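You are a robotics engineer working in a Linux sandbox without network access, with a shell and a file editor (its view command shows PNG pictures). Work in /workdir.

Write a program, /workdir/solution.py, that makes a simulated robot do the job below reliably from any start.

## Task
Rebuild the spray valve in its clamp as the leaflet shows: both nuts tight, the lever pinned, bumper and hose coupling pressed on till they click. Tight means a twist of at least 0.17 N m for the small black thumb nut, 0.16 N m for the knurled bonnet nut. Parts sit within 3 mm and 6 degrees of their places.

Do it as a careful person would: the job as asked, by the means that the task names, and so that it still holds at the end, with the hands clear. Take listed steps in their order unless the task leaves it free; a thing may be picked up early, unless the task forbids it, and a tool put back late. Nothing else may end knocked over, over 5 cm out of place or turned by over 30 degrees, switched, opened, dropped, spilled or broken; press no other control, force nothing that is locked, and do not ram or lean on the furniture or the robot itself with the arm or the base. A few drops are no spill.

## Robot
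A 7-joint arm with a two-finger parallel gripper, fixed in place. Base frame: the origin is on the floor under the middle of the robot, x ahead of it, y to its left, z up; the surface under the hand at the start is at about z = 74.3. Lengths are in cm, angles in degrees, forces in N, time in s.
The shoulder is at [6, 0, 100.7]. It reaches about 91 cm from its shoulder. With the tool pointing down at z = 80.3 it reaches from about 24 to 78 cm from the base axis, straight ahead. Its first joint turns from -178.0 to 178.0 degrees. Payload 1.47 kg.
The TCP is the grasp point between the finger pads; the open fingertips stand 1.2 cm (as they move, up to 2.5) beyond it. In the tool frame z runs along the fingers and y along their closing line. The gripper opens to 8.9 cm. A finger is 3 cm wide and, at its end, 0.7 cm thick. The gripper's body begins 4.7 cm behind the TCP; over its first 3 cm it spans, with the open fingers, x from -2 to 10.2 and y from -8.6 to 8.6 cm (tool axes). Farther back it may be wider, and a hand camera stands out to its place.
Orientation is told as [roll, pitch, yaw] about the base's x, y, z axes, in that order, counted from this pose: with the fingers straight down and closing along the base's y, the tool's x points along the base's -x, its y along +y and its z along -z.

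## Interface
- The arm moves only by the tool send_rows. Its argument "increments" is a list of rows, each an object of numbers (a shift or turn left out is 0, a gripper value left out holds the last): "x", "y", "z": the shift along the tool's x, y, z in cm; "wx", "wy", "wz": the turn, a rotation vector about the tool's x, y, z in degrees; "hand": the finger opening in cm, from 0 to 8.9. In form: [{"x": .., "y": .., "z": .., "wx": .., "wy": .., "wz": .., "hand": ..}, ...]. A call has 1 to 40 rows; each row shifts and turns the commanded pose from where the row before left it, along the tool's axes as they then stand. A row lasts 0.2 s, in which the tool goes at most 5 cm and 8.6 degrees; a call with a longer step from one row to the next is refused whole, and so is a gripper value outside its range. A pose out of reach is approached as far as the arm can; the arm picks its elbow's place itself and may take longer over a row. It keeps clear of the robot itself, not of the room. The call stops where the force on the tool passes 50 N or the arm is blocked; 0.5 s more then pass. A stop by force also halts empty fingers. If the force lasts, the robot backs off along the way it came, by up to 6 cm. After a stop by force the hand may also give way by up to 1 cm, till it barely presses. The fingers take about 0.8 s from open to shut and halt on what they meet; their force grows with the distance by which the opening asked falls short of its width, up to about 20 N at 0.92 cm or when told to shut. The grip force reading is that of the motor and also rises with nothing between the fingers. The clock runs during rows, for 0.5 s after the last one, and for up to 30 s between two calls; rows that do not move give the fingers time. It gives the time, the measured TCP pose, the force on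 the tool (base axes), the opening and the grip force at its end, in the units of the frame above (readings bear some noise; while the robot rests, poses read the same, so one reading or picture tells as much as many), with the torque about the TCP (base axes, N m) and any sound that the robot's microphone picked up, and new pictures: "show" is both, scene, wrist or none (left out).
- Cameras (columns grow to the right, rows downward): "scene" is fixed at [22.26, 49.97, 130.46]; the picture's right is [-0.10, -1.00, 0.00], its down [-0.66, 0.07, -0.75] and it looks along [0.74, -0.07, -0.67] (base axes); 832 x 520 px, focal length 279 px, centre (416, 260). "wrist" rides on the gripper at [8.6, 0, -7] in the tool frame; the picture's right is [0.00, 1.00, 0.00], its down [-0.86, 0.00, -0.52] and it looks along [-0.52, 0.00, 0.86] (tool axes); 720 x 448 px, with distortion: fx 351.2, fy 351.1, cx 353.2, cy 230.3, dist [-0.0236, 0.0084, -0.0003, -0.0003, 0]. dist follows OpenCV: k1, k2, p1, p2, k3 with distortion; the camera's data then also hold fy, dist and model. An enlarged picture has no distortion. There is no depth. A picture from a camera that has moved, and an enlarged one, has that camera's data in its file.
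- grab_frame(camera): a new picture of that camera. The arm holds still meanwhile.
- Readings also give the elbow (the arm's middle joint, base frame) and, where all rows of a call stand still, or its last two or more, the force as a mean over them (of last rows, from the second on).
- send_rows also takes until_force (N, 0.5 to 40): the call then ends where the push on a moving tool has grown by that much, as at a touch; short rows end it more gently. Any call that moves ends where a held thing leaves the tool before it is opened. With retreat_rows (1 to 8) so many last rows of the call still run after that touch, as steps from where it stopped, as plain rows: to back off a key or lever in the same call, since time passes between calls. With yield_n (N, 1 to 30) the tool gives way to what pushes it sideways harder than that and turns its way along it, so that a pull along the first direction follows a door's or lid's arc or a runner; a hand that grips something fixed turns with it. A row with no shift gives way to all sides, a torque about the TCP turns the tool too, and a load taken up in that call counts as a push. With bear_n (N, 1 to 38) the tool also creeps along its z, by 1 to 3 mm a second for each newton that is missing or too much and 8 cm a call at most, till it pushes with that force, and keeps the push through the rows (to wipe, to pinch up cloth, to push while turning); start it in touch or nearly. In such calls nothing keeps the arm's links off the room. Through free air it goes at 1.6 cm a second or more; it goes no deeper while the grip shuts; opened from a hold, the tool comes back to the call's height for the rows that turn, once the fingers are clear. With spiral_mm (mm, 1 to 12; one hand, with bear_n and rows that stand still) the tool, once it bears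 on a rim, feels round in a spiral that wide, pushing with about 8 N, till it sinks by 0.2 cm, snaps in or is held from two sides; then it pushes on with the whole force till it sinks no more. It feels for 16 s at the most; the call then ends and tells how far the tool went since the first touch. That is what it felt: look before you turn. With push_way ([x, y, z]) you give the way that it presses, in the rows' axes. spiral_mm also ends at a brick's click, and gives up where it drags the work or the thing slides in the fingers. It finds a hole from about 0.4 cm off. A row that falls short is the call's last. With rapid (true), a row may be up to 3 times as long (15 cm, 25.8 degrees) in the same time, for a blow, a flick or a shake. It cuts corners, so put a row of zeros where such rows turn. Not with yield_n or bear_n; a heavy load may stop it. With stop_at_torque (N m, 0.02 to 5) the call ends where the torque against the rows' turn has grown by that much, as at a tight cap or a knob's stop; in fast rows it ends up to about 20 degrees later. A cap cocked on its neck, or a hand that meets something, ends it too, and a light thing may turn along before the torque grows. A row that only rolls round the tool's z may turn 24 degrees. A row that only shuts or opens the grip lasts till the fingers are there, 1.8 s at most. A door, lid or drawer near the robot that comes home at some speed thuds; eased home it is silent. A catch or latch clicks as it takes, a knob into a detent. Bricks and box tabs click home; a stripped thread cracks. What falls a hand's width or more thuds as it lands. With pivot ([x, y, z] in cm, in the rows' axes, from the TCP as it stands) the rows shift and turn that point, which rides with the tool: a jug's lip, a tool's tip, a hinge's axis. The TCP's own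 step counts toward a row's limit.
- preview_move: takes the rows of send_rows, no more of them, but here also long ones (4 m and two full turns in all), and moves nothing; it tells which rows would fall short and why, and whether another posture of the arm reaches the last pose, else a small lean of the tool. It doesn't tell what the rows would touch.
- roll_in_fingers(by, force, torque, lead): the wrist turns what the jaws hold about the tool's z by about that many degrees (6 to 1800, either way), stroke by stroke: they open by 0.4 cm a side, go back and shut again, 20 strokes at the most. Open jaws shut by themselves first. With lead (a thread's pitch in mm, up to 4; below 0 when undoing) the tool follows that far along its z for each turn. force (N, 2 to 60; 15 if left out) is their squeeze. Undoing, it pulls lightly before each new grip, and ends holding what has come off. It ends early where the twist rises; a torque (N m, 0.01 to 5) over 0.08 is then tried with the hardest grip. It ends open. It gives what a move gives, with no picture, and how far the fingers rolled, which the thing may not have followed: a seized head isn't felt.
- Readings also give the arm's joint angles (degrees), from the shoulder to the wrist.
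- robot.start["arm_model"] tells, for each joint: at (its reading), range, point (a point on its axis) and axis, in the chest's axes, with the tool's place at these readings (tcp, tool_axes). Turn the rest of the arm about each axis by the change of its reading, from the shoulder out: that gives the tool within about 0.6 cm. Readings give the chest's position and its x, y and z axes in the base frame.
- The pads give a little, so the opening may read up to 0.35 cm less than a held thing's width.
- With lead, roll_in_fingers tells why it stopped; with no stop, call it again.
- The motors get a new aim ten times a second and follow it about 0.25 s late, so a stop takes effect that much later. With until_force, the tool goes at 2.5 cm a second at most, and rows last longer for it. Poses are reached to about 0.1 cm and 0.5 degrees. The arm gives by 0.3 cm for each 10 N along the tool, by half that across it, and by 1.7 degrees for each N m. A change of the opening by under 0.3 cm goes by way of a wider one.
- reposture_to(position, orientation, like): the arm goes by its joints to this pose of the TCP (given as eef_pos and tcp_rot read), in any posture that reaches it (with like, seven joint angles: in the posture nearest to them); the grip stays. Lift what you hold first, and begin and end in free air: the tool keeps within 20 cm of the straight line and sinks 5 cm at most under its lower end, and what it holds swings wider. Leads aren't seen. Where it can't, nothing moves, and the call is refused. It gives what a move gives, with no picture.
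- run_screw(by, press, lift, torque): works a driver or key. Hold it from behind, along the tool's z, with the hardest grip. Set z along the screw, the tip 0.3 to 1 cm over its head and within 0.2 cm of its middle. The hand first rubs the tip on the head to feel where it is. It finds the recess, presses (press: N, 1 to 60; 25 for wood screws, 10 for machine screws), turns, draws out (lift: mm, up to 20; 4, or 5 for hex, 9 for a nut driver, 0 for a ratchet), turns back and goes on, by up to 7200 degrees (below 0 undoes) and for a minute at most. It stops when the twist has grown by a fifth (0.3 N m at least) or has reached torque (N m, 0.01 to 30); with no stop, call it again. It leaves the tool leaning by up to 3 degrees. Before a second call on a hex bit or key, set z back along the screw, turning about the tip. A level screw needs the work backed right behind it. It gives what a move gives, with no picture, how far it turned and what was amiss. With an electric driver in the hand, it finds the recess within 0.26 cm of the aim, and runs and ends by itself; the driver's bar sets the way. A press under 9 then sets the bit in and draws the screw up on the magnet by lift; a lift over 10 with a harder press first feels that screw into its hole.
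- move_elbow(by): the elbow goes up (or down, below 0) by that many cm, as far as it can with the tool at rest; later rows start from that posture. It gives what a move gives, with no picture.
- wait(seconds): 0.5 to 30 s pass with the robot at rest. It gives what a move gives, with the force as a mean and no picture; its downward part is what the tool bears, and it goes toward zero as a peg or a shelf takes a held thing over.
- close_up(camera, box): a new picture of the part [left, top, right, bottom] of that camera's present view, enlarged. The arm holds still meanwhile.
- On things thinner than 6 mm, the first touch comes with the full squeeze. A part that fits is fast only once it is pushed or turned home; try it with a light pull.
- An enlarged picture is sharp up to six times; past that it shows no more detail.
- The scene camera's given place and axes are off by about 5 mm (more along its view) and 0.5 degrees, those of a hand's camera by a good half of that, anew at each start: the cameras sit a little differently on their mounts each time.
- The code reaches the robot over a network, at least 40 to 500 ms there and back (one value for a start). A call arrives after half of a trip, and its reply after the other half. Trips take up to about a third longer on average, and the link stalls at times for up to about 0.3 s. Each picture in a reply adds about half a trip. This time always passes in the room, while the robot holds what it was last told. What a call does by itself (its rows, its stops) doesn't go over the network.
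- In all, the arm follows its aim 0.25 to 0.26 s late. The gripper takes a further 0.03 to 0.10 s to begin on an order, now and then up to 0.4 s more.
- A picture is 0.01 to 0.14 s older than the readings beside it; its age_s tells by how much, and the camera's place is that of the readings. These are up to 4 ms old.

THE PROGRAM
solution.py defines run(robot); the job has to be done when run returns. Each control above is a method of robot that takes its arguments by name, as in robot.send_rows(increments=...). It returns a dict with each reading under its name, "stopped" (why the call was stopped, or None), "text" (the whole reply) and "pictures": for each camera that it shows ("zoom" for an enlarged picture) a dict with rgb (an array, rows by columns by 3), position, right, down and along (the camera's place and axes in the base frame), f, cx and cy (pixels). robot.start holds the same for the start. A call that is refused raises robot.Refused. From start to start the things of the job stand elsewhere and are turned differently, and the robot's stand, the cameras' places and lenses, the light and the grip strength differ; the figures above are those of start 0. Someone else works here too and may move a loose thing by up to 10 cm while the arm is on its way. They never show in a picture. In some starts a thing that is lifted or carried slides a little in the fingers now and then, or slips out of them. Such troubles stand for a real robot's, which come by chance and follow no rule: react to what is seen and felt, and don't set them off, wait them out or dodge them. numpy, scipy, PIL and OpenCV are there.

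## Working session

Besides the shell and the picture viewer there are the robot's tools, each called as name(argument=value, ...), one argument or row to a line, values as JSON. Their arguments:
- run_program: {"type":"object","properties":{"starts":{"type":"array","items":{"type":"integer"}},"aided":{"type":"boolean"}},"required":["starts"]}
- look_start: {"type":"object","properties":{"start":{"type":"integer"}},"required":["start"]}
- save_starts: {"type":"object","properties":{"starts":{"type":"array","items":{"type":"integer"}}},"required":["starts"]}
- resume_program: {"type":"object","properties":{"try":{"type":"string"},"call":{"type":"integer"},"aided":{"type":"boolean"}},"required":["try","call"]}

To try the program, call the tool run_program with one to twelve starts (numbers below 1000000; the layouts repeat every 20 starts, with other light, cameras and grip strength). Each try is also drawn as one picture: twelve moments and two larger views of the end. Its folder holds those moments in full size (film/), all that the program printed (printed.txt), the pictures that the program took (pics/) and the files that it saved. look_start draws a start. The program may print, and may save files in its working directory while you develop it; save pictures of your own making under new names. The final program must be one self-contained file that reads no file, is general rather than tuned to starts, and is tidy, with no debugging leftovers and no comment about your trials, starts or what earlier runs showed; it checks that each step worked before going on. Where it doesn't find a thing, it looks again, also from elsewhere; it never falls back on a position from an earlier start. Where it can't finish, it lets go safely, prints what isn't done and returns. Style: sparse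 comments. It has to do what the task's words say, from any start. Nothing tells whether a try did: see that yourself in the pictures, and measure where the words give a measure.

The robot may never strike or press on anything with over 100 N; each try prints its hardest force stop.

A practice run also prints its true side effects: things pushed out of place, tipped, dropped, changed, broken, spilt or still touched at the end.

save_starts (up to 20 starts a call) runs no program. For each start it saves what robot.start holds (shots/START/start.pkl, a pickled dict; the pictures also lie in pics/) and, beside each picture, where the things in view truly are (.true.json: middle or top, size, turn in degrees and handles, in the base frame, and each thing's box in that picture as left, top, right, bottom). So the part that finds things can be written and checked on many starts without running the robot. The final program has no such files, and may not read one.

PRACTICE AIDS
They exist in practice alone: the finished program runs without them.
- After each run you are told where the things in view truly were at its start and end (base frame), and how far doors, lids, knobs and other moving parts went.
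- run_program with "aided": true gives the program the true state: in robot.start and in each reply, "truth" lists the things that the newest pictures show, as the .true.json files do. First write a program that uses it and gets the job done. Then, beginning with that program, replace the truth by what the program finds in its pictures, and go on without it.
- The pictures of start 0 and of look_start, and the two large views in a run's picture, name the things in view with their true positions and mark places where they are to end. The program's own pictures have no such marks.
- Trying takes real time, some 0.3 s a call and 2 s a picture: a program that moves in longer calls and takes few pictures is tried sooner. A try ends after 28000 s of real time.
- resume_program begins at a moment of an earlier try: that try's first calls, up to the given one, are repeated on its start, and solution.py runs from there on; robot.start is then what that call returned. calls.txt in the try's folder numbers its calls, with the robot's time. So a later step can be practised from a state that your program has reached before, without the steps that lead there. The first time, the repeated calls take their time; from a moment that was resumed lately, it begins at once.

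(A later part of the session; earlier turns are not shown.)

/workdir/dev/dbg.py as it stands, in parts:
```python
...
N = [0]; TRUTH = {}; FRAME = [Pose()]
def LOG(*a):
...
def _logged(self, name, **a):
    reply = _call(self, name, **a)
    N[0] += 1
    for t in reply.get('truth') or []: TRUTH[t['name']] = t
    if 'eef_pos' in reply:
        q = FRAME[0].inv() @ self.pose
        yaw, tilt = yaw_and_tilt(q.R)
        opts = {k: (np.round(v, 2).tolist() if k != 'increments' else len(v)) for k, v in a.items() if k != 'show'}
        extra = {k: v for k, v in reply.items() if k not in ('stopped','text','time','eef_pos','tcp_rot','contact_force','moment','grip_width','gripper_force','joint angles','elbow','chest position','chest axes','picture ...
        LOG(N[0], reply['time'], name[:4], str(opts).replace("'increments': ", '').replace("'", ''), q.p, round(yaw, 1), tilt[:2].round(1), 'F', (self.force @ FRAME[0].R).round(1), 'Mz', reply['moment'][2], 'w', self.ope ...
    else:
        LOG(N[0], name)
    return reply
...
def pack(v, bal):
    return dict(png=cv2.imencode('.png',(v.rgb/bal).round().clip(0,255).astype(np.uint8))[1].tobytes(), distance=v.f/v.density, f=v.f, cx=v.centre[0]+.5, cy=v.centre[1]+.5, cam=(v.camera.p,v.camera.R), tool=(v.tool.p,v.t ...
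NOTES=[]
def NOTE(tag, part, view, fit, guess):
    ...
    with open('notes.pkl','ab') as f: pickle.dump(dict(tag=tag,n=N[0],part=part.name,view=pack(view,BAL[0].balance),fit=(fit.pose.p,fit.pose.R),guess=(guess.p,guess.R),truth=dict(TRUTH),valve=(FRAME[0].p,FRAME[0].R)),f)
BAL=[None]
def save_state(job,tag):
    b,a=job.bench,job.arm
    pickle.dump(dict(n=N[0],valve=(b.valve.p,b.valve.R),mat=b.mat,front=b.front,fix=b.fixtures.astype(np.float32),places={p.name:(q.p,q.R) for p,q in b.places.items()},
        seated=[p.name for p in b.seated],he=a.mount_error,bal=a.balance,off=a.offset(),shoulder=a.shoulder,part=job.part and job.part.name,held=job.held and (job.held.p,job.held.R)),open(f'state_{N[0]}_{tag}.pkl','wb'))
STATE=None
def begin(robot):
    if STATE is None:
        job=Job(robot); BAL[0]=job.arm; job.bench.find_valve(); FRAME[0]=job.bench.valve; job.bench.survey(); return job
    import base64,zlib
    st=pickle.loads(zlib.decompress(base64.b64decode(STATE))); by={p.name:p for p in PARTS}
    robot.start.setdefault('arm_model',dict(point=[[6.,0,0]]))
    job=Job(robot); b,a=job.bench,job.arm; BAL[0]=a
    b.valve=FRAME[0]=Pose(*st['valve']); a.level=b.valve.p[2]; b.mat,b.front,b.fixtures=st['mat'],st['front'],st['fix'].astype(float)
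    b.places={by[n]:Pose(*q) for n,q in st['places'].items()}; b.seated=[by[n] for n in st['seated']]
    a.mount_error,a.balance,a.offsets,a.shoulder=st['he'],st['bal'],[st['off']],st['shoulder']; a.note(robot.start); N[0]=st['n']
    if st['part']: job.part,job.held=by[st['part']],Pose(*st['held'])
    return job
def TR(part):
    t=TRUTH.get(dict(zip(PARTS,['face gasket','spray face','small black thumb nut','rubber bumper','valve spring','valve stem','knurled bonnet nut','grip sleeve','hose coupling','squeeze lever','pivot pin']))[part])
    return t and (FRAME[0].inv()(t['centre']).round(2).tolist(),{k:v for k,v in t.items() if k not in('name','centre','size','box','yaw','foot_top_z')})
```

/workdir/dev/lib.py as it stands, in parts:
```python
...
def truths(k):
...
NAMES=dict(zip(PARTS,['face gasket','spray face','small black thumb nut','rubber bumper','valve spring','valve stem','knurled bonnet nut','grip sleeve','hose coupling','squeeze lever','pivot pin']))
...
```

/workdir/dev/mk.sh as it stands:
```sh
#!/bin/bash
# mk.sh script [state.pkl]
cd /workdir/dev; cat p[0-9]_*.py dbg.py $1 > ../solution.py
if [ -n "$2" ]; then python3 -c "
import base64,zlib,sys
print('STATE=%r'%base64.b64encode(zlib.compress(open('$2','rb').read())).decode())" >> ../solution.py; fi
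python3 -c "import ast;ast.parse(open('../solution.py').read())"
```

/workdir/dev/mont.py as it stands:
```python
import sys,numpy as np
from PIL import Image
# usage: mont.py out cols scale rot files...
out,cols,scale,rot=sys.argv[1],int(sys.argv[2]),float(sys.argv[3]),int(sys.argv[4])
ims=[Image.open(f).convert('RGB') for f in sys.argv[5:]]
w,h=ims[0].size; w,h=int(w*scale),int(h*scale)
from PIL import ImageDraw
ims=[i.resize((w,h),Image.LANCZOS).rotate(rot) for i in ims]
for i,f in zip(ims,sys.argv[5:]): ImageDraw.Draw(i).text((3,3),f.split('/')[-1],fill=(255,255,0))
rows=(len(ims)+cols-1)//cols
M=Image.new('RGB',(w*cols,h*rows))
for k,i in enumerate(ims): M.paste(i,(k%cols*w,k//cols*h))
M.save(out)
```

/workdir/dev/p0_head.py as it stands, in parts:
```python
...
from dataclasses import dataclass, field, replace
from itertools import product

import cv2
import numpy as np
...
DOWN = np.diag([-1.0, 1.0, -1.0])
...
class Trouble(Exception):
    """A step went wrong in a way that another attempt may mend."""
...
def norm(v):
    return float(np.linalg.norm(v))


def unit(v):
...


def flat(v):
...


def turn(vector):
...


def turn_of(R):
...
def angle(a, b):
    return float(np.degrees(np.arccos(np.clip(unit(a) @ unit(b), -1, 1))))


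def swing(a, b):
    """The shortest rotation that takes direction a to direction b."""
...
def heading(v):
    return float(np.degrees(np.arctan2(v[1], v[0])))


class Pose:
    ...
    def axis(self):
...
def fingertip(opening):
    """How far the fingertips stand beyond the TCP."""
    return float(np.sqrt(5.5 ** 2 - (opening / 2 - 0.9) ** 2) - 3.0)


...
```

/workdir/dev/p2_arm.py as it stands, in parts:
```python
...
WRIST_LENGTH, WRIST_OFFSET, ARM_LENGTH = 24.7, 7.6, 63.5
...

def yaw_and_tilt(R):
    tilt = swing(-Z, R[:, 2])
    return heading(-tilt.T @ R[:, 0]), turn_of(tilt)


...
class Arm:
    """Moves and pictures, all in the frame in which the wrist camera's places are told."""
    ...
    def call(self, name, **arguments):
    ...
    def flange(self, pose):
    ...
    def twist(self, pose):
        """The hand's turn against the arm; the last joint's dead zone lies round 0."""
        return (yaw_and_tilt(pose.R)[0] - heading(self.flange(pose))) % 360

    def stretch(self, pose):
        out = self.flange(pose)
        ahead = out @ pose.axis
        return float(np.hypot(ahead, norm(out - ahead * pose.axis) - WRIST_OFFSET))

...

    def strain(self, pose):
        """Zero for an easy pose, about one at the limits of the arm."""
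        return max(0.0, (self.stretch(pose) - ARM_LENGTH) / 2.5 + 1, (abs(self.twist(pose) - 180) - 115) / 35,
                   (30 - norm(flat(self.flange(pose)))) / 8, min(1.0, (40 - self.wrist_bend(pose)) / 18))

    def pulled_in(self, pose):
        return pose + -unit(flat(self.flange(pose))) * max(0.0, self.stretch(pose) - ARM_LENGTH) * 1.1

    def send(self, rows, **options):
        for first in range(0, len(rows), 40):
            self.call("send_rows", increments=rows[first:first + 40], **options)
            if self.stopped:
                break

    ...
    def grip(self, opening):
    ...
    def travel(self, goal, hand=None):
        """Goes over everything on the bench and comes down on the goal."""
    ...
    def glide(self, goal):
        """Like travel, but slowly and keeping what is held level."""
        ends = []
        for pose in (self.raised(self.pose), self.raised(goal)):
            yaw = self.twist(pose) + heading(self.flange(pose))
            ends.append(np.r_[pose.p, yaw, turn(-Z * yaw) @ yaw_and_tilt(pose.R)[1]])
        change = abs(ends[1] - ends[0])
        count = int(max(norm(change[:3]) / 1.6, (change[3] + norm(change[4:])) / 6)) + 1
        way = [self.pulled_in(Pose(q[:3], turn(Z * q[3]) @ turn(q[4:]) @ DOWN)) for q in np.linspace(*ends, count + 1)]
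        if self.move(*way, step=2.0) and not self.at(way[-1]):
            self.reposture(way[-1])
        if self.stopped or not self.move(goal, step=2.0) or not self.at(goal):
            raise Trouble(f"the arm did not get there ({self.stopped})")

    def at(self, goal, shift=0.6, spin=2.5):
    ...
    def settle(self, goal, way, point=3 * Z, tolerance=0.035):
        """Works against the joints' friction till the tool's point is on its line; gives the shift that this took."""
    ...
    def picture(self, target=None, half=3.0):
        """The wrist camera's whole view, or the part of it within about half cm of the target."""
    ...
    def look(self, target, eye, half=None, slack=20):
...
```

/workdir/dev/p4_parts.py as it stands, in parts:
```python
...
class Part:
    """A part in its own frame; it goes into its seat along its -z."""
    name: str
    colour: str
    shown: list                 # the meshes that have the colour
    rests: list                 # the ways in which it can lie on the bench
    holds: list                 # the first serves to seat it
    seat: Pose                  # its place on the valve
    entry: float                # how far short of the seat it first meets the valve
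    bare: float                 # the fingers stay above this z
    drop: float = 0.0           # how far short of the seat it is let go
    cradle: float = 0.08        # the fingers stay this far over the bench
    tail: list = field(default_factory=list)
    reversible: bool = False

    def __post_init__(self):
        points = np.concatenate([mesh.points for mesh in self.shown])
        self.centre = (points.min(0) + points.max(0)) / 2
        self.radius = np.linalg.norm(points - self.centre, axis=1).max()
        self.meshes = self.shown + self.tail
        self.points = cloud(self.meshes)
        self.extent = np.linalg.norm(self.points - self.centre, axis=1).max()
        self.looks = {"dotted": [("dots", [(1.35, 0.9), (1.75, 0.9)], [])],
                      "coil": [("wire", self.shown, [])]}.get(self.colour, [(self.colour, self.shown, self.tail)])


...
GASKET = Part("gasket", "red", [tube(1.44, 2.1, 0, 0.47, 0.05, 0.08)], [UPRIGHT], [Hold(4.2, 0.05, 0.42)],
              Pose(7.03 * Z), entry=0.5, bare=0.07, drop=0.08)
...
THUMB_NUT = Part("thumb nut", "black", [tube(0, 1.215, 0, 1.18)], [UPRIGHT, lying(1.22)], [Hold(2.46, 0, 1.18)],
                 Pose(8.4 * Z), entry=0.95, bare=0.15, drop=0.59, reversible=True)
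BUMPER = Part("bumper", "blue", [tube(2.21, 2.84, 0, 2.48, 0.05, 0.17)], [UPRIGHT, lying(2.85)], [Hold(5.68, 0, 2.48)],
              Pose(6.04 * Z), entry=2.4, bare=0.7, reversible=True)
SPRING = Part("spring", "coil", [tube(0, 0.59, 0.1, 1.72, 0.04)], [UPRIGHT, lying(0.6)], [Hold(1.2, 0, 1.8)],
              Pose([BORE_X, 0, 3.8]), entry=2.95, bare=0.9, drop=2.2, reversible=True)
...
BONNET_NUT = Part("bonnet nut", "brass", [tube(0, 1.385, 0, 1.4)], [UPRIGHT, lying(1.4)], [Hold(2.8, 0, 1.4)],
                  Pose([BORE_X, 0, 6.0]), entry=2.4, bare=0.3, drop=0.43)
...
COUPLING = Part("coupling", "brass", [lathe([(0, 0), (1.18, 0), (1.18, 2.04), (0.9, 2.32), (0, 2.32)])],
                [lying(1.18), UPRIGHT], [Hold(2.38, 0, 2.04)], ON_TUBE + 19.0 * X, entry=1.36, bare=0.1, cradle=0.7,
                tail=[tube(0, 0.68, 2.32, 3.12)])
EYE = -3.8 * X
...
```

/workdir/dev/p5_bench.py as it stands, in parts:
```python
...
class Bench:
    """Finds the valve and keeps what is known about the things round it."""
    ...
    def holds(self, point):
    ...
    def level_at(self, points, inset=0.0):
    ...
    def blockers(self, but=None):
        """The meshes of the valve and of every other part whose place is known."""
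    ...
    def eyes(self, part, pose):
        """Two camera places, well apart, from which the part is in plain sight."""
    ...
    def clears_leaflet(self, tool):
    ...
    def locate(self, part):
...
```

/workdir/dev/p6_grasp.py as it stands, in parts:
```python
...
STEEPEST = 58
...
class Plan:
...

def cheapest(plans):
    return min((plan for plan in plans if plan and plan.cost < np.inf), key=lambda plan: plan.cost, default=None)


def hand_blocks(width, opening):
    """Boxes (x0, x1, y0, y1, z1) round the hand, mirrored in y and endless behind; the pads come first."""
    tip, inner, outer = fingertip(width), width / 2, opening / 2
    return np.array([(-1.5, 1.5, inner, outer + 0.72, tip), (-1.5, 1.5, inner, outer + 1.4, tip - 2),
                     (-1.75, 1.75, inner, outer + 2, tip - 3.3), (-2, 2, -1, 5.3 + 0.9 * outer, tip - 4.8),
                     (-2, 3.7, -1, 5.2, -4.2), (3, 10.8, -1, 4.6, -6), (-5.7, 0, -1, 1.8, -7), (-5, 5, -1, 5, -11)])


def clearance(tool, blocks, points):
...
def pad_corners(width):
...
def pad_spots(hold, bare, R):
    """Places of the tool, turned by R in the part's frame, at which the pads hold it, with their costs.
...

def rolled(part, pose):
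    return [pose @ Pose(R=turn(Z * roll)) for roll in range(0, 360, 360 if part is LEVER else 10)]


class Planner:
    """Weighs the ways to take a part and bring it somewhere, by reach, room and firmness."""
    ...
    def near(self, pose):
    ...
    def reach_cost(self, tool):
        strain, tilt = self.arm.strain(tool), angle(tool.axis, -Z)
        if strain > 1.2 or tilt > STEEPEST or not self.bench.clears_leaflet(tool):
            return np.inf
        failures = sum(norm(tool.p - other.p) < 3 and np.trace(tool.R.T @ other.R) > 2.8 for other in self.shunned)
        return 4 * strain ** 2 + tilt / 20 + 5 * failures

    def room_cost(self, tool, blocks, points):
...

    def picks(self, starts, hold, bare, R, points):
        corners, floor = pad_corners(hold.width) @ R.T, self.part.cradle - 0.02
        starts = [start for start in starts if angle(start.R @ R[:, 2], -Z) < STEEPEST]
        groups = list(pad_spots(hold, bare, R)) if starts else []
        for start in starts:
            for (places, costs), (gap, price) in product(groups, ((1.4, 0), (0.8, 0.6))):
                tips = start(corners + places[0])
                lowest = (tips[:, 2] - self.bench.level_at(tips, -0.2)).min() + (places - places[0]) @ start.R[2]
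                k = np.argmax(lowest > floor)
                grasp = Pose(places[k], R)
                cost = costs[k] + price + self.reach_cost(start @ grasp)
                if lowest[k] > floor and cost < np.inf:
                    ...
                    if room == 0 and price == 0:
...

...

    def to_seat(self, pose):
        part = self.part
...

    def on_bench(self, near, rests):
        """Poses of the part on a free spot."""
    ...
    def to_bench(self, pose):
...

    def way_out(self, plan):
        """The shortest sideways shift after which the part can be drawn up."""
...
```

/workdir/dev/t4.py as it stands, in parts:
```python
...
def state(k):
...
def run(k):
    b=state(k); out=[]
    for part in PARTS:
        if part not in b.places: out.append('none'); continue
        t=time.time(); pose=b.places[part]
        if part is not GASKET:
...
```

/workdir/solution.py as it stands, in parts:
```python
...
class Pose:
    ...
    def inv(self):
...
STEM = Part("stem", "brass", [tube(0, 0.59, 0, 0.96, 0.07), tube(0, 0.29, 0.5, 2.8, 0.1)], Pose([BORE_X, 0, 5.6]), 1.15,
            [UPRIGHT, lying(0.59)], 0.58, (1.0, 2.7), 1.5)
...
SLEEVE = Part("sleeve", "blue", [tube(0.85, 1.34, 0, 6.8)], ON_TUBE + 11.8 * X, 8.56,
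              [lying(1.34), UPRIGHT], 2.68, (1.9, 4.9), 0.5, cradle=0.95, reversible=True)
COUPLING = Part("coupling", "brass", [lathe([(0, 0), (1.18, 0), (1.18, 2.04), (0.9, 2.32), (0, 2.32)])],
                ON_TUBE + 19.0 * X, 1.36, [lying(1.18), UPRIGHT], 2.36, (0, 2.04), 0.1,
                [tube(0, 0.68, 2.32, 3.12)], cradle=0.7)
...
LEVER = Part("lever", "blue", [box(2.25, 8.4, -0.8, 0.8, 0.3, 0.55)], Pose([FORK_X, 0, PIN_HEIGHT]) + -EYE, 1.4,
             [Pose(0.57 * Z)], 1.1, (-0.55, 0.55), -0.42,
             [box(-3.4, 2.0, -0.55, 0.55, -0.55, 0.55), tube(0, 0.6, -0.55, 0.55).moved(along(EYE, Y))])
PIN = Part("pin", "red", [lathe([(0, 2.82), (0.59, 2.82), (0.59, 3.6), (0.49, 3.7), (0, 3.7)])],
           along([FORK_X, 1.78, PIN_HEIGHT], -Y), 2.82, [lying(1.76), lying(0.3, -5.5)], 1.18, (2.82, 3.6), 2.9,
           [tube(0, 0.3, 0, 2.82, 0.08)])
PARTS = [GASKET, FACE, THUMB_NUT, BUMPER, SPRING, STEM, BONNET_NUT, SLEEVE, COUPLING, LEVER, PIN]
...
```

View /workdir/start0/pics/000_scene.png

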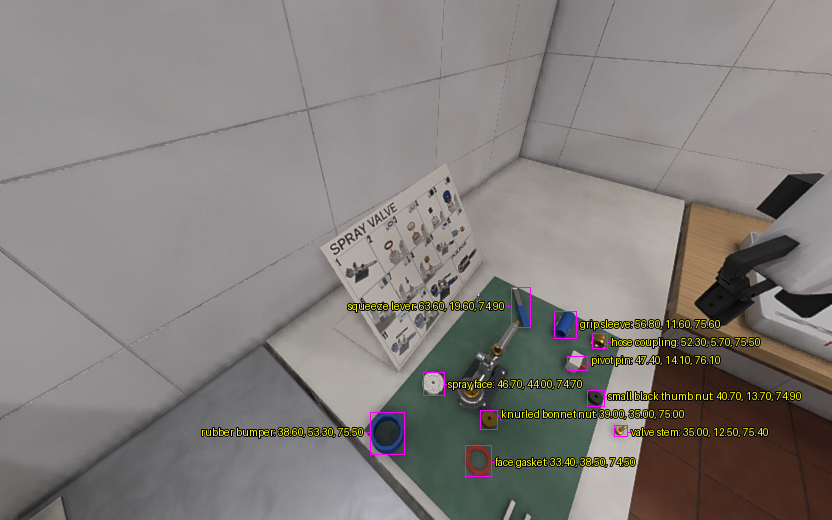

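```bash
cd /workdir/dev; python3 - <<'E'
import re
s=open('p0_head.py').read()
s=s.replace("from itertools import product\n","from itertools import product\nfrom math import acos, atan2, degrees, hypot, sqrt\n")
s=s.replace("    return float(np.linalg.norm(v))\n","    return hypot(*v)\n")
s=s.replace("    return float(np.degrees(np.arccos(np.clip(unit(a) @ unit(b), -1, 1))))","    return degrees(acos(min(1.0, max(-1.0, np.dot(a, b) / (norm(a) * norm(b) + 1e-12)))))")
s=s.replace("    return float(np.degrees(np.arctan2(v[1], v[0])))","    return degrees(atan2(v[1], v[0]))")
s=s.replace("    return float(np.sqrt(5.5 ** 2 - (opening / 2 - 0.9) ** 2) - 3.0)","    return sqrt(5.5 ** 2 - (opening / 2 - 0.9) ** 2) - 3.0")
open('p0_head.py','w').write(s)
s=open('p2_arm.py').read()
s=s.replace('''def yaw_and_tilt(R):
    tilt = swing(-Z, R[:, 2])
    return heading(-tilt.T @ R[:, 0]), turn_of(tilt)
''','''def yaw_of(R):
    return heading((R[1, 1] - R[0, 0], -R[1, 0] - R[0, 1]))


def tilt_of(R):
    return turn_of(swing(-Z, R[:, 2]))
''')
s=s.replace("(yaw_and_tilt(pose.R)[0] - heading","(yaw_of(pose.R) - heading")
s=s.replace("yaw_and_tilt(pose.R)[1]","tilt_of(pose.R)")
a=s.index("    def stretch(self, pose):"); b=s.index("    def strain(self")
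s=s[:a]+'''    def wrist(self, pose):
        """The wrist joint's place, from the shoulder."""
        out = self.flange(pose)
        across = out - (out @ pose.axis) * pose.axis
        return out - across * (WRIST_OFFSET / norm(across))

'''+s[b:]
a=s.index("    def strain(self"); b=s.index("    def send(")
s=s[:a]+'''    def strain(self, pose):
        """Zero for an easy pose, about one at the limits of the arm."""
        wrist = self.wrist(pose)
        stretch, level = norm(wrist), norm(wrist[:2])
        slope = atan2(wrist[2], level) - 0.23 - acos(min(1.0, (stretch ** 2 + 346) / (70.2 * stretch)))
        bend = angle([wrist[0], wrist[1], level * np.tan(max(slope, -1.5))], pose.axis)
        return max(0.0, (stretch - ARM_LENGTH) / 2.5 + 1, (abs(self.twist(pose) - 180) - 115) / 35,
                   (30 - norm(self.flange(pose)[:2])) / 8, min(1.0, (40 - bend) / 18))

    def pulled_in(self, pose):
        return pose + -unit(flat(self.flange(pose))) * max(0.0, norm(self.wrist(pose)) - ARM_LENGTH) * 1.1

'''+s[b:]
open('p2_arm.py','w').write(s)
s=open('dbg.py').read()
s=s.replace("yaw, tilt = yaw_and_tilt(q.R)","yaw, tilt = yaw_of(q.R), tilt_of(q.R)")
open('dbg.py','w').write(s)
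s=open('p6_grasp.py').read()
a=s.index("    def picks(self"); b=s.index("    def to_seat(")
s=s[:a]+'''    def handy(self, poses, grasp, limit):
        """Those poses of the part that the arm reaches for less than the limit, with their costs, the best first."""
        options = [(self.reach_cost(pose @ grasp), pose) for pose in poses]
        return sorted([option for option in options if option[0] < limit], key=lambda option: option[0])

    def picks(self, start, groups, hold, R, points):
        corners, floor = pad_corners(hold.width) @ R.T, self.part.cradle - 0.02
        for (places, costs), (gap, price) in product(groups, ((1.4, 0), (0.8, 0.6))):
            tips = start(corners + places[0])
            lowest = (tips[:, 2] - self.bench.level_at(tips, -0.2)).min() + (places - places[0]) @ start.R[2]
            k = np.argmax(lowest > floor)
            grasp = Pose(places[k], R)
            cost = costs[k] + price + self.reach_cost(start @ grasp)
            if lowest[k] > floor and cost < np.inf:
                room = self.room_cost(start @ grasp, hand_blocks(hold.width, hold.width + gap), points)
                yield Plan(cost + room, start, grasp, hold.width, hold.width + gap)
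                if room == 0 and price == 0:
                    break

    def place(self, plan, goals, way, points, limit):
        """The plan with the handiest of the goals, if that costs less than the limit."""
        blocks, best = hand_blocks(plan.width, plan.width + 0.9)[1:], None
        for rough, goal in goals:
            if plan.cost + rough - 0.3 > limit:
                break
            tools = [goal @ (plan.grasp + shift) for shift in way]
            cost = plan.cost + max(self.reach_cost(tool) for tool in tools)
            if cost < limit:
                cost += max(self.room_cost(tool, blocks, points) for tool in tools)
                if cost < limit:
                    best, limit = replace(plan, cost=cost, goal=goal), cost
        return best

    def best(self, pose, goals, way, holds, bare):
        part, best, limit = self.part, None, 40.0
        starts = rolled(part, pose)
        if part.reversible and abs(pose.axis[2]) < 0.7:
            starts += rolled(part, pose @ Pose(2 * part.centre, turn(180 * Y)))
        here, there = self.near(pose), self.near(goals[0])
        if part in (SLEEVE, COUPLING, PIN):
            here = here[(cKDTree(pose(part.points)).query(here)[0] > 2.0) | (here[:, 2] > self.arm.level + 3)]
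        for hold, lean, back in product(holds, sorted(range(-135, 136, 5), key=abs), (0, 180)[:1 + (part is LEVER)]):
            R = turn(Z * back) @ DOWN @ turn(Y * lean)
            rough = Pose(np.array([hold.x, 0, (hold.low + hold.high) / 2]) - 1.5 * R[:, 2], R)
            ends = self.handy(goals, rough, limit)
            beginnings = self.handy(starts, rough, limit - ends[0][0]) if ends else []
            groups, plans = list(pad_spots(hold, bare, R)) if beginnings else [], []
            for cost, start in beginnings:
                if cost - 0.3 < min([limit - ends[0][0]] + [plan.cost for plan in plans]):
                    plans += self.picks(start, groups, hold, R, here)
            for plan in sorted(plans, key=lambda plan: plan.cost)[:3]:
                best = self.place(plan, ends, way, there, limit) or best
                limit = best.cost if best else limit
        return best

'''+s[b:]
s=s.replace('''        strain, tilt = self.arm.strain(tool), angle(tool.axis, -Z)
        if strain > 1.2 or tilt > STEEPEST or not self.bench.clears_leaflet(tool):
            return np.inf
''','''        tilt = angle(tool.axis, -Z)
        strain = self.arm.strain(tool) if tilt < STEEPEST else np.inf
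        if strain > 1.2 or not self.bench.clears_leaflet(tool):
            return np.inf
''')
a=s.index("def cheapest"); b=s.index("def hand_blocks")
s=s[:a]+s[b:]
open('p6_grasp.py','w').write(s)
E
sed -i 's/t=time.time(); pose=b.places/pose=b.places/; s/b=state(k); out=\[\]/b=state(k); out=[]; t=time.time()/' t4.py
time OPENBLAS_NUM_THREADS=1 timeout 550 python3 t4.py 2>&1 | cut -c1-260
```

```text
0: 2.8 0.9 2.2 1.0 R99:10.2(spring 50/40) 2.2 5.7(bonnet 40/40) 0.6 1.5 0.7 2.0 t6.3
1: 2.2 1.4 2.0 1.0 5.7(spring 5/5) 0.8 0.9 0.7 2.0 0.7 2.3 t6.8
2: 2.4 2.5 0.9 W1:2.1(bumper 5/5) 4.6(spring 0/0) 1.5 0.9 0.5 1.0 0.8 1.8 t6.3
3: 2.1 2.4 1.5 1.0 1.8 1.5 4.1(bonnet 20/20) 0.5 1.0 W2:2.7(lever 5/5) 1.6 t4.5
4: 1.6 0.9 0.9 2.4 2.3 0.8 1.9 1.0 1.5 W1:3.5(lever 0/0) 1.4 t4.0
5: 2.3 0.9 0.9 2.0 2.5 2.7 2.4 1.1 2.3 0.7 2.2 t4.8
6: 3.2 0.9 2.5 1.0 1.8 1.5 2.9(bonnet 15/15) 0.5 1.0 lever X 1.8 t5.4
7: 2.1 1.2 1.3 2.2 2.5 1.3 1.0 0.5 1.0 2.1 1.5 t3.5
8: 1.8 2.9(spray  15/15) 0.8 1.0 2.3 stem X 1.2 1.0 1.5 1.7 1.4 t6.1
9: 2.5 2.4 3.6 1.0 5.4(spring 10/10) 2.2 0.9 1.3 1.5 lever X 1.4 t7.3
10: 3.3 1.0 2.4 1.0 1.8 0.8 1.6 0.5 1.0 6.6(lever 40/40) 1.5 t3.4
11: 3.4 2.7 1.9 1.5 2.7 2.1 R11:12.2(bonnet 20/20) 0.6 1.5 0.8 2.0 t15.1
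12: 1.6 1.5 1.5 4.5(bumper 25/25) 2.3 4.7(stem 10/10) 1.8 1.0 1.5 R99:W6:2.4(lever 5/5) 1.4 t7.9
13: 1.9 0.9 1.5 1.9 R99:10.9(spring 51/40) 2.2 1.7 1.3 1.5 7.3(lever 15/15) 1.4 t3.4
14: 2.3 2.7 1.3 2.1 3.3 0.8 1.4 1.0 1.5 lever X 1.4 t5.0
15: 3.1 1.8 0.9 2.4 3.2 0.8 1.9 0.5 1.0 0.7 1.5 t5.8
16: 2.6 0.9 2.6 1.0 2.6 0.8 1.7 0.5 1.0 2.2 1.8 t6.0
17: 2.0 2.3 1.5 1.1 1.8 2.9(stem 15/15) 0.9 0.5 1.0 1.6 1.6 t4.6
18: 2.0 2.5 1.8 2.3 R99:14.8(spring 36/55) 4.0 2.3 0.5 1.4 0.7 1.9 t6.8
19: 5.2(gasket 18/30) 2.6 0.9 2.2 3.4 3.1 2.1 0.8 1.0 2.7 1.4 t9.7
real	1m38.545s
user	2m47.396s
sys	0m8.817s
```

```bash
cd /workdir/dev; cat t6.py; cat > t9.py <<'E'
from t4 import *
for a in sys.argv[1:]:
    k,n=a.split(':'); b=state(int(k)); part=[p for p in PARTS if p.name.startswith(n)][0]; pose=b.places[part]
    q=b.valve.inv()@pose
    th=truths(int(k)).get(NAMES[part])
    print(a,q(part.centre),'ax',q.axis,'x',q.R[:,0],'reach %.1f'%norm((pose.p-b.arm.shoulder)[:2]),'shoulder',b.valve.inv()(b.arm.shoulder), th and b.valve.inv()(th['centre']))
E
OPENBLAS_NUM_THREADS=1 python3 t9.py 0:spring 13:spring 18:spring 8:stem 6:lever 9:lever 14:lever 11:bonnet 13:lever; OPENBLAS_NUM_THREADS=1 python3 t6.py 0:spring 13:spring 18:spring 8:stem 6:lever 9:lever 14:lever 11:bonnet 13:lever
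```

```text
from t4 import *
cases=[a.split(':') for a in sys.argv[1:]]; ims=[]
for k,i in cases:
    k=int(k); part=PARTS[int(i)]; b=state(k); pose=b.places[part]
    _,views,_=survey(k)
    c=pose(part.centre); v=min(views,key=lambda v:norm(v.project(c)-v.centre))
    im=(255*(v.rgb.clip(0,255)/255.)**.7).astype(np.uint8); q=v.project(c)
    im=cv2.warpAffine(im,np.array([[2,0,220-2*q[0]],[0,2,220-2*q[1]]]),(440,440))
    for p in v.project(b.fixtures[b.fixtures[:,2]<b.valve.p[2]+.1]): cv2.circle(im,tuple(((p-q)*2+220).astype(int).tolist()),1,(255,0,255),-1)
    ims.append(im); print(k,part.name,b.valve.inv()(c).round(1),round(norm(flat(c-b.arm.shoulder))),round(angle(pose.axis,Z)))
mont(ims,5,.8,labels=sys.argv[1:])
0:spring [24.082 11.177  0.55 ] ax [ 0.814  0.58  -0.028] x [-0.024 -0.015 -1.   ] reach 66.8 shoulder [  1.769 -52.587  26.56 ] [23.85  11.241  1.05 ]
13:spring [31.107  3.422  0.889] ax [0.997 0.071 0.031] x [ 0.031  0.001 -1.   ] reach 79.2 shoulder [-22.565 -55.686  26.568] [31.081  3.563  1.068]
18:spring [5.909 6.855 0.78 ] ax [ 0.995  0.103 -0.012] x [-0.012 -0.002 -1.   ] reach 62.6 shoulder [  2.517 -55.825  26.552] [5.711 6.885 1.052]
8:stem [1.9   4.11  1.648] ax [ 0.043 -0.015  0.999] x [ 0.999  0.    -0.043] reach 71.7 shoulder [  1.817 -67.614  26.563] [1.983 4.221 1.553]
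6:lever [12.04  -3.884  1.048] ax [0.034 0.08  0.996] x [ 0.921 -0.39   0.   ] reach 52.8 shoulder [-12.413 -50.879  26.566] [15.228 -5.188  0.756]
9:lever [33.662  1.779  0.736] ax [0.076 0.036 0.996] x [-0.816  0.577  0.041] reach 80.0 shoulder [-13.254 -62.76   26.576] [36.423 -0.294  0.456]
14:lever [20.77  10.732  0.859] ax [-0.063  0.019  0.998] x [0.995 0.077 0.061] reach 76.7 shoulder [ -8.362 -62.551  26.559] [17.408 10.457  0.749]
11:bonnet [12.98  -2.665  0.708] ax [0.053 0.064 0.997] x [ 0.999 -0.002 -0.053] reach 51.2 shoulder [  1.96  -52.67   26.578] [13.019 -2.59   0.878]
13:lever [-1.893 -6.663  1.105] ax [ 0.    -0.005  1.   ] x [-0.983  0.184  0.001] reach 54.6 shoulder [-22.565 -55.686  26.568] [ 1.353 -7.158  0.768]Traceback (most recent call last):
  File "/workdir/dev/t6.py", line 4, in <module>
    k=int(k); part=PARTS[int(i)]; b=state(k); pose=b.places[part]
                         ~~~^^^
ValueError: invalid literal for int() with base 10: 'spring'
```

```bash
cd /workdir/dev; OPENBLAS_NUM_THREADS=1 python3 t6.py 0:4 13:4 18:4 8:5 6:9 9:9 14:9 11:6 13:9 19:0 >/dev/null
```

```text
(no output)
```

View /workdir/pics/m.png

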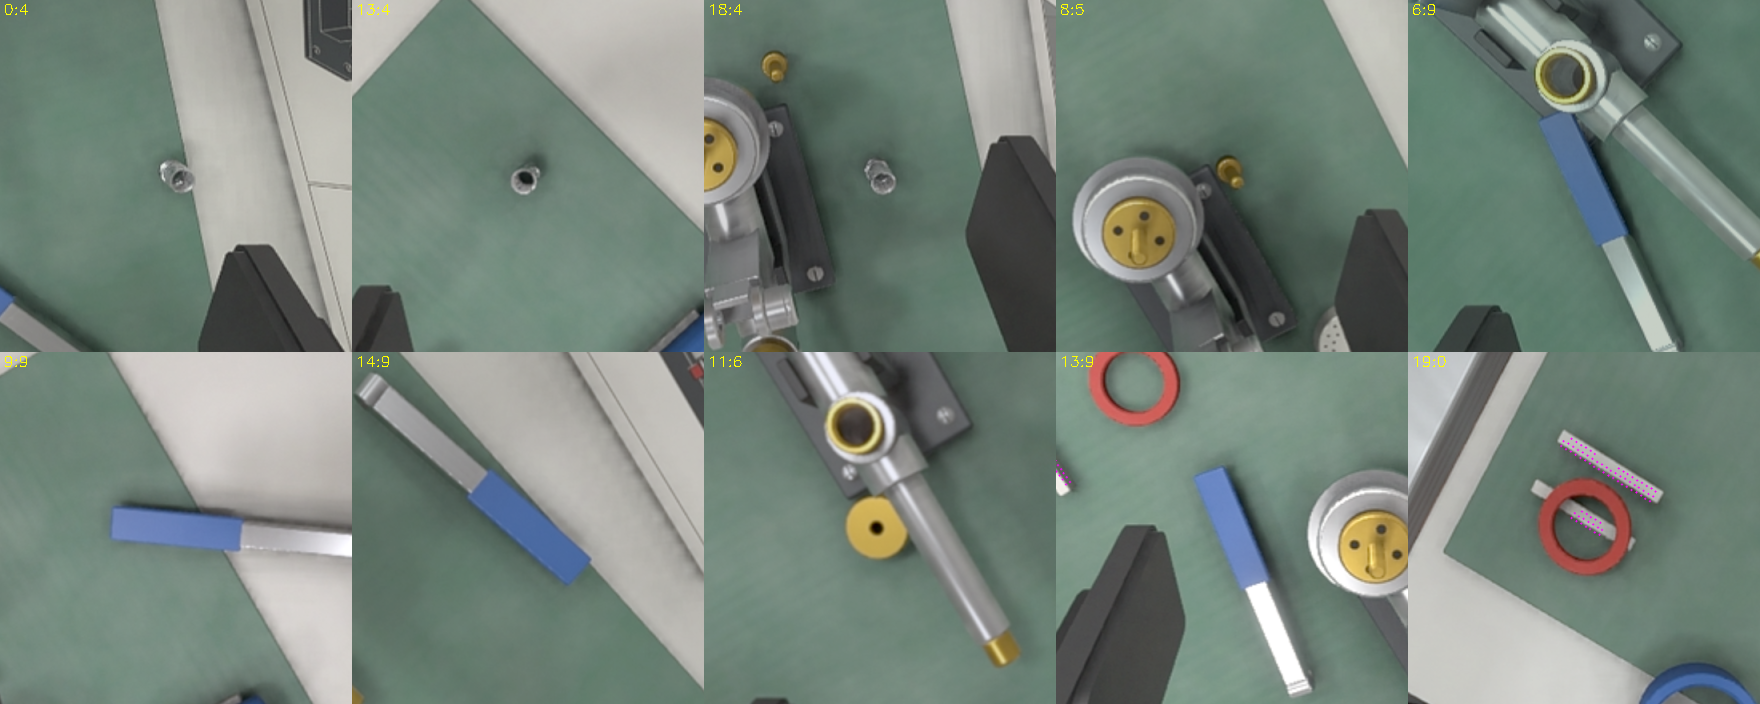

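```bash
cd /workdir/dev; cat > t10.py <<'E'
from t4 import *
k=8; b=state(k); part=STEM
for p in PARTS[:5]: b.places[p]=b.valve@p.seat; b.seated.append(p)
pose=b.valve@Pose([1.98,4.22,0]); pl=Planner(b,part); here=pl.near(pose); hold=part.holds[0]
out=[]
for lean in range(-50,51,5):
    R=DOWN@turn(Y*lean)
    for start in rolled(part,pose):
        for places,costs in pad_spots(hold,0.08,R):
          for k in (0,len(places)//3):
            t=start@Pose(places[k],R); bl=hand_blocks(hold.width,hold.width+.8)
            cl=[clearance(t,bl[i:i+1],here) for i in range(len(bl))]
            out.append((min(cl),b.arm.strain(t),lean,round(b.arm.twist(t)),int(np.argmin(cl)),places[k],b.clears_leaflet(t)))
for lim in (1.0,1.2,1.4,1.6,2):
    print(lim,max([o for o in out if o[1]<lim],key=lambda o:o[0]))
print(pl.to_seat(pose))
E
OPENBLAS_NUM_THREADS=1 python3 t10.py | cut -c1-200
```

```text
1.0 (-0.24222233362289103, 0.7836745873007402, 5, 180, 3, array([-0.846,  0.   ,  3.195]), True)
1.2 (-0.24222233362289103, 0.7836745873007402, 5, 180, 3, array([-0.846,  0.   ,  3.195]), True)
1.4 (-0.24222233362289103, 0.7836745873007402, 5, 180, 3, array([-0.846,  0.   ,  3.195]), True)
1.6 (-0.060000000000002274, 1.519594770064532, 0, 180, 3, array([-0.56 ,  0.   ,  2.636]), True)
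2 (0.39199950983457654, 1.6855796876215892, 0, 170, 3, array([-0.96 ,  0.   ,  3.956]), True)
None
```

```bash
cd /workdir/dev; cat > p7_job.py <<'E'
# ---------------------------------------------------------------- the job

PROBES = [(0, 0), (0.09, 0), (-0.09, 0), (0, 0.07), (0, -0.07), (0.18, 0), (-0.18, 0),
          (0.08, 0.08), (-0.08, -0.08), (0.08, -0.08), (-0.08, 0.08), (0.28, 0), (-0.28, 0), (0, 0.15), (0, -0.15),
          (0.39, 0), (-0.39, 0)]
PITCHES = {THUMB_NUT: 1.0, BONNET_NUT: 1.5}


class Hand:
    """Takes a part, keeps track of it in the fingers and lets it go."""

    def __init__(self, arm, bench):
        self.arm, self.bench = arm, bench
        self.part = self.plan = self.held = None

    def pick(self, part, plan, way_out):
        arm, bench = self.arm, self.bench
        tool = plan.start @ plan.grasp
        height = fingertip(plan.opening) - (tool.inv() @ plan.start)(part.points)[:, 2].min()
        arm.travel(tool + -tool.axis * (height + 1.0), hand=plan.opening)
        view = arm.picture(plan.start(part.centre), part.radius + 1.2)
        if fit_part([view], part, plan.start, [0.15] * 3 + [0] * 3, 0.3, bench.blockers(part)).quality < 0.25:
            raise Trouble(f"the {part.name} is no longer where it was")
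        arm.move(tool, until_force=5)
        if not arm.at(tool, 0.25):
            raise Trouble(f"the fingers met something near the {part.name}")
        arm.grip(0)
        if not -0.5 < arm.opening - plan.width < 0.15:
            raise Trouble(f"the fingers did not close on the {part.name}")
        self.part, self.plan = part, plan
        self.held = Pose(arm.pose.inv()(plan.start.p) * [1, 0, 1], plan.grasp.R.T)
        del bench.places[part]
        if way_out.any():
            self.move(tool + Z * way_out[2], tool + way_out, step=0.5)
        self.move(tool + way_out + -tool.axis * 3, step=1, rest=0)

    def check_hold(self):
        arm, part = self.arm, self.part
        if arm.opening < self.plan.width / 2 or "left the tool" in str(arm.stopped):
            below = arm.pose(self.held(part.centre))
            below[2] = self.bench.level_at(below)
            pose = Pose(below, self.bench.valve.R) @ part.rests[-(part is PIN)]
            self.bench.places[part] = pose + flat(below - pose(part.centre))
            self.part = None
            raise Trouble(f"the {part.name} slipped out")

    def move(self, *poses, **options):
        free = self.arm.move(*poses, **options)
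        self.check_hold()
        return free

    def carry(self, pose):
        try:
            self.arm.glide(pose)
        finally:
            self.check_hold()

    def measure(self):
        """Corrects the part's pose in the fingers from a picture."""
        arm, part = self.arm, self.part
        view = arm.picture(arm.pose(self.held(part.centre)), part.radius + 1.0)
        expected, roll = view.tool @ self.held, 3 if part is GASKET else 0.5
        fit = fit_part([view], part, expected, [0.15, 0.03, 0.1, roll, 3, 0.5], 0.3)
        if fit.quality > 0.5 and part not in (LEVER, SPRING):
            self.held = view.tool.inv() @ fit.pose

    def tool_at(self, goal, short=0.0):
        return goal @ (self.held.inv() + short * Z)

    def short_of(self, goal):
        return float((goal.inv() @ self.arm.pose)(self.held.p)[2])

    def release(self, back=4.0):
        arm = self.arm
        arm.grip(self.plan.width + 0.9)
        self.part = None
        arm.move(arm.pose + -arm.pose.axis * back, step=1.5)

    def set_down(self, goal):
        part, tool = self.part, self.tool_at(goal)
        self.carry(tool + 0.8 * Z)
        self.move(tool + -0.4 * Z, step=0.2, until_force=3)
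        self.bench.places[part] = goal
        self.release()


class Job:
    def __init__(self, robot):
        self.arm = Arm(robot)
        self.bench = Bench(self.arm)
        self.hand = Hand(self.arm, self.bench)
        self.shunned = []

    def fetch(self, part):
        """Takes the part in a grip that suits its seat, by way of a free spot where it lies badly."""
        for _ in range(4):
            pose = self.bench.locate(part)
            planner = Planner(self.bench, part, self.shunned)
            direct = planner.to_seat(pose)
            detour = planner.to_bench(pose) if not direct or direct.cost > 8 else None
            plan = direct if direct and not (detour and detour.cost + 3 < direct.cost) else detour
            if not plan:
                raise Trouble(f"the fingers have no way to the {part.name}")
            self.hand.pick(part, plan, planner.way_out(plan))
            if plan is direct:
                return plan.goal
            self.hand.set_down(plan.goal)
        raise Trouble(f"the {part.name} could not be taken in a useful grip")

    def feed(self, goal):
        """Feels the held part into its seat; gives the seat as it was felt."""
        arm, hand, part = self.arm, self.hand, self.hand.part
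        sideways = abs(goal.axis[2]) < 0.5
        hand.carry(hand.tool_at(goal, part.entry + 0.8) + Z * (2.5 if sideways else 3.7))
        hand.measure()
        short, force = part.entry + 0.3, 10 if part is SLEEVE else 6
        for probe in PROBES:
            aim = goal + goal.R @ [*probe, 0]
            hand.move(hand.tool_at(aim, short), step=1.5)
            aim = aim + arm.settle(hand.tool_at(aim, short), goal.axis, hand.held.p)
            hand.move(hand.tool_at(aim, part.drop - 0.3 * (part is not SPRING)), step=0.2, until_force=force)
            if hand.short_of(goal) < part.drop + part.leeway:
                return aim
            short = hand.short_of(goal) + 0.3
            hand.move(hand.tool_at(aim, short), rest=0)
        raise Trouble(f"the {part.name} did not go in")

    def press_home(self, goal):
        arm, hand, part = self.arm, self.hand, self.hand.part
        for force in (8, 14, 20, 28, 36):
            if "snap" in arm.heard or "click" in arm.heard:
                break
            hand.move(hand.tool_at(goal, -0.6), step=0.1, until_force=force)
        else:
            raise Trouble(f"the {part.name} did not click")
        if hand.move(hand.tool_at(goal, 0.6), step=0.1, until_force=3) and hand.short_of(goal) > 0.4:
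            raise Trouble(f"the {part.name} came off again")

    def nest_lever(self, goal):
        hand = self.hand
        hand.move(hand.tool_at(goal + -0.8 * goal.R @ unit(self.bench.valve.R[:, 0] @ goal.R), hand.short_of(goal) + 0.03),
                  step=0.1, until_force=2.5)

    def tighten(self, nut):
        arm, seat = self.arm, self.bench.valve @ nut.seat
        hold = nut.holds[0]
        grasp = Pose(Z * (0.25 + fingertip(hold.width)), DOWN)
        tool = min((pose @ grasp for pose in rolled(nut, seat)), key=lambda pose: abs(arm.twist(pose) - 180))
        arm.travel(tool + 3 * Z, hand=hold.width + 1.0)
        arm.move(tool + nut.drop * Z, until_force=5)
        arm.settle(tool + nut.drop * Z, Z)
        for _ in range(5):
            arm.call("roll_in_fingers", by=1440, lead=PITCHES[nut], torque=0.2)
            if arm.stopped and arm.pose.p[2] < tool.p[2] + 0.15:
                break
        for _ in range(5):
            if abs(arm.call("roll_in_fingers", by=60, torque=0.3)["fingers rolled"]) < 6:
                break
        arm.move(arm.pose + 4 * Z)

    def look_at_seat(self, part):
        bench, seat = self.bench, self.bench.valve @ part.seat
        views = [self.arm.look(seat(part.centre), eye, part.radius + 1.5) for eye in bench.eyes(part, seat)]
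        return fit_part(views, part, seat, [0.2, 0.2, 0.3, 4, 4, 2 * (part is LEVER)], 0.4)

    def install(self, part):
        arm, bench, hand = self.arm, self.bench, self.hand
        goal = self.fetch(part)
        arm.heard = ""
        if part is LEVER:
            goal = goal + 0.2 * bench.valve.R[:, 0]
        goal = self.feed(goal)
        if part in (BUMPER, COUPLING):
            self.press_home(goal)
        if part is LEVER:
            self.nest_lever(goal)
        hand.release()
        if part in PITCHES:
            self.tighten(part)
        self.look_at_seat(part)
        bench.places[part] = bench.valve @ part.seat
        bench.seated.append(part)

    def recover(self):
        """Backs out of a failed step and sets down what the fingers hold."""
        arm, hand = self.arm, self.hand
        if hand.part:
            part, plan = hand.part, hand.plan
            if norm(hand.tool_at(plan.goal).p - arm.pose.p) < part.entry + 0.5:
                hand.move(hand.tool_at(plan.goal, part.entry + 0.8), step=1)
            hand.set_down(Planner(self.bench, part).spare_place(plan))
        else:
            arm.grip(arm.opening + 1.0)
            arm.move(arm.pose + -arm.pose.axis * 3)
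E
python3 - <<'E'
s=open('p4_parts.py').read()
s=s.replace('''    cradle: float = 0.08 ''','''    leeway: float = 0.2         # how much shorter than that it may stop
    cradle: float = 0.08 ''')
s=s.replace("entry=2.4, bare=0.7, reversible=True","entry=2.4, bare=0.7, leeway=0.7, reversible=True")
s=s.replace("entry=1.36, bare=0.1, cradle=0.7,\n                tail","entry=1.36, bare=0.1, leeway=0.6,\n                cradle=0.7, tail")
s=s.replace('''def rolled(''','''def rolled(''')
open('p4_parts.py','w').write(s)
s=open('p6_grasp.py').read()
s=s.replace('''    def way_out(self''','''    def spare_place(self, plan):
        """Where to set the part down out of the grip that it is in."""
        goals = self.handy(self.on_bench(plan.start.p, self.part.rests[(self.part is PIN):]), plan.grasp, np.inf)
        corners = plan.grasp(pad_corners(plan.width))
        goals = [(cost, goal) for cost, goal in goals if goal(corners)[:, 2].min() > self.arm.level]
        best = self.place(plan, goals, [0 * Z], self.near(goals[0][1]), np.inf) if goals else None
        return best.goal if best else plan.start

    def way_out(self''')
s=s.replace('''        if part.reversible and abs''','''        if part is LEVER:
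            starts = [pose @ Pose(R=turn(X * roll)) for roll in range(-20, 21, 5)]
        if part.reversible and abs''')
open('p6_grasp.py','w').write(s)
s=open('dbg.py').read()
a=s.index("NOTES=[]"); b=s.index("BAL=[None]")
s=s[:a]+'''import sys
_fit_part=fit_part
def fit_part(views, part, guess, *a, **k):
    fit=_fit_part(views, part, guess, *a, **k)
    tag=sys._getframe(1).f_code.co_name
    if tag in ('pick','measure','look_at_seat','laid_flat'):
        d=guess.inv()@fit.pose; t=TRUTH.get(TNAMES[part]); c=tc(part,fit.pose)
        LOG('  #',tag,part.name,'q%.2f L%.1f'%(fit.quality,fit.length),guess.R.T@(fit.pose(part.centre)-guess(part.centre)),turn_of(d.R).round(1),'true-fit',t and guess.R.T@(t['centre']-c-[0,0,.14]), t and {k:v for k,v in t.items() if k not in('name','centre','size','box','yaw','foot_top_z')} or '')
        with open('notes.pkl','ab') as f: pickle.dump(dict(tag=tag,n=N[0],part=part.name,views=[pack(v,BAL[0].balance) for v in views],fit=(fit.pose.p,fit.pose.R),q=fit.quality,guess=(guess.p,guess.R),truth=dict(TRUTH),valve=(FRAME[0].p,FRAME[0].R)),f)
    return fit
def tc(part,pose):
    p=np.concatenate([m.points for m in part.meshes]); return pose((p.min(0)+p.max(0))/2)
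_short=Hand.short_of
def _s(self,goal):
    s=_short(self,goal)
    if LASTN[0]!=N[0]: LOG('  # short',self.part.name,round(s,2),'side',(goal.inv()@self.arm.pose)(self.held.p)[:2],'F',(self.arm.force@goal.R).round(1))
    LASTN[0]=N[0]; return s
LASTN=[0]; Hand.short_of=_s
_pick=Hand.pick
def _p(self,part,plan,way):
    a,g=plan.start@plan.grasp,plan.goal@plan.grasp
    LOG('  # plan',part.name,'cost %.1f'%plan.cost,'at',FRAME[0].inv()(plan.start.p),'ax',plan.start.axis@FRAME[0].R,'tilts %.0f %.0f'%(angle(a.axis,-Z),angle(g.axis,-Z)),'grasp',plan.grasp.p,'way',way@FRAME[0].R)
    return _pick(self,part,plan,way)
Hand.pick=_p
TNAMES=dict(zip(PARTS,['face gasket','spray face','small black thumb nut','rubber bumper','valve spring','valve stem','knurled bonnet nut','grip sleeve','hose coupling','squeeze lever','pivot pin']))
'''+s[b:]
s=s.replace("part=job.part and job.part.name,held=job.held and (job.held.p,job.held.R))","part=None)")
s=s.replace("    if st['part']: job.part,job.held=by[st['part']],Pose(*st['held'])\n","")
s=s[:s.index("def TR(part)")]+'''def TR(part):
    t=TRUTH.get(TNAMES[part])
    return t and (FRAME[0].inv()(t['centre']).round(2).tolist(),{k:v for k,v in t.items() if k not in('name','centre','size','box','yaw','foot_top_z')})
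'''
open('dbg.py','w').write(s)
E
cat > d6.py <<'E'
def run(robot):
    job=begin(robot); arm,b=job.arm,job.bench
    for part in PARTS:
      if part in b.seated: continue
      save_state(job,part.name.replace(' ','')); LOG('  # ==',part.name)
      for attempt in range(5):
       try:
        if attempt: job.recover()
        job.install(part); break
       except Trouble as e:
        print(e); LOG('  # TROUBLE',e)
      else: print('gave up',part.name); return
    save_state(job,'end')
E
./mk.sh d6.py ../runs/020_start7/state_250_end.pkl; grep -n "^def rolled" -A2 p6_grasp.py
```

```text
56:def rolled(part, pose):
57-    return [pose @ Pose(R=turn(Z * roll)) for roll in range(0, 360, 360 if part is LEVER else 10)]
58-
```

resume_program(
  try="020_start7",
  call=250,
  aided=true,
)

```text
start 7: the program crashed; ended at 847 s after 175 calls; force stops 0; side effects: none; picture: runs/022_start7/film.png
truly, at the start (base frame, cm): face gasket middle [35.6, 39.2, 75.3], turned -45.0 degrees; spray face middle [52.6, 21.4, 74.7], turned -50.0 degrees; valve spring middle [47.7, 16.8, 74.9], turned 54.0 degrees; valve stem middle [54.2, 7.7, 75.4], turned -164.0 degrees; grip sleeve middle [67.4, 15.1, 75.6], turned 45.0 degrees; squeeze lever middle [75.5, 11.5, 74.6], turned -141.0 degrees; pivot pin middle [58.1, 17.7, 76.1], turned -45.0 degrees; small black thumb nut middle [41.3, 34.1, 74.9], turned -124.0 degrees; rubber bumper middle [57.9, 50.1, 75.5], turned -129.0 degrees; knurled bonnet nut middle [53.1, 29.4, 75.0], turned 24.0 degrees; hose coupling middle [62.9, 9.2, 75.5], turned -135.0 degrees
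truly, at the end (base frame, cm): spray face middle [52.6, 41.9, 82.2], turned 168.0 degrees; grip sleeve middle [63.9, 30.7, 78.7], turned 45.0 degrees; squeeze lever middle [75.5, 11.5, 74.6], turned -141.0 degrees; small black thumb nut middle [52.6, 42.0, 83.3], turned -172.0 degrees; rubber bumper middle [52.6, 42.0, 81.6], turned -9.0 degrees; knurled bonnet nut middle [59.7, 34.9, 81.0], turned -119.0 degrees
the sleeve slipped out
Traceback (most recent call last):
  File "solution.py", line 1589, in run
    job.install(part); break
    ~~~~~~~~~~~^^^^^^
  File "solution.py", line 1486, in install
    goal = self.fetch(part)
  File "solution.py", line 1415, in fetch
    pose = self.bench.locate(part)
  File "solution.py", line 1126, in locate
    raise GiveUp(f"the {part.name} was not found")
<run_path>.GiveUp: the sleeve was not found
```

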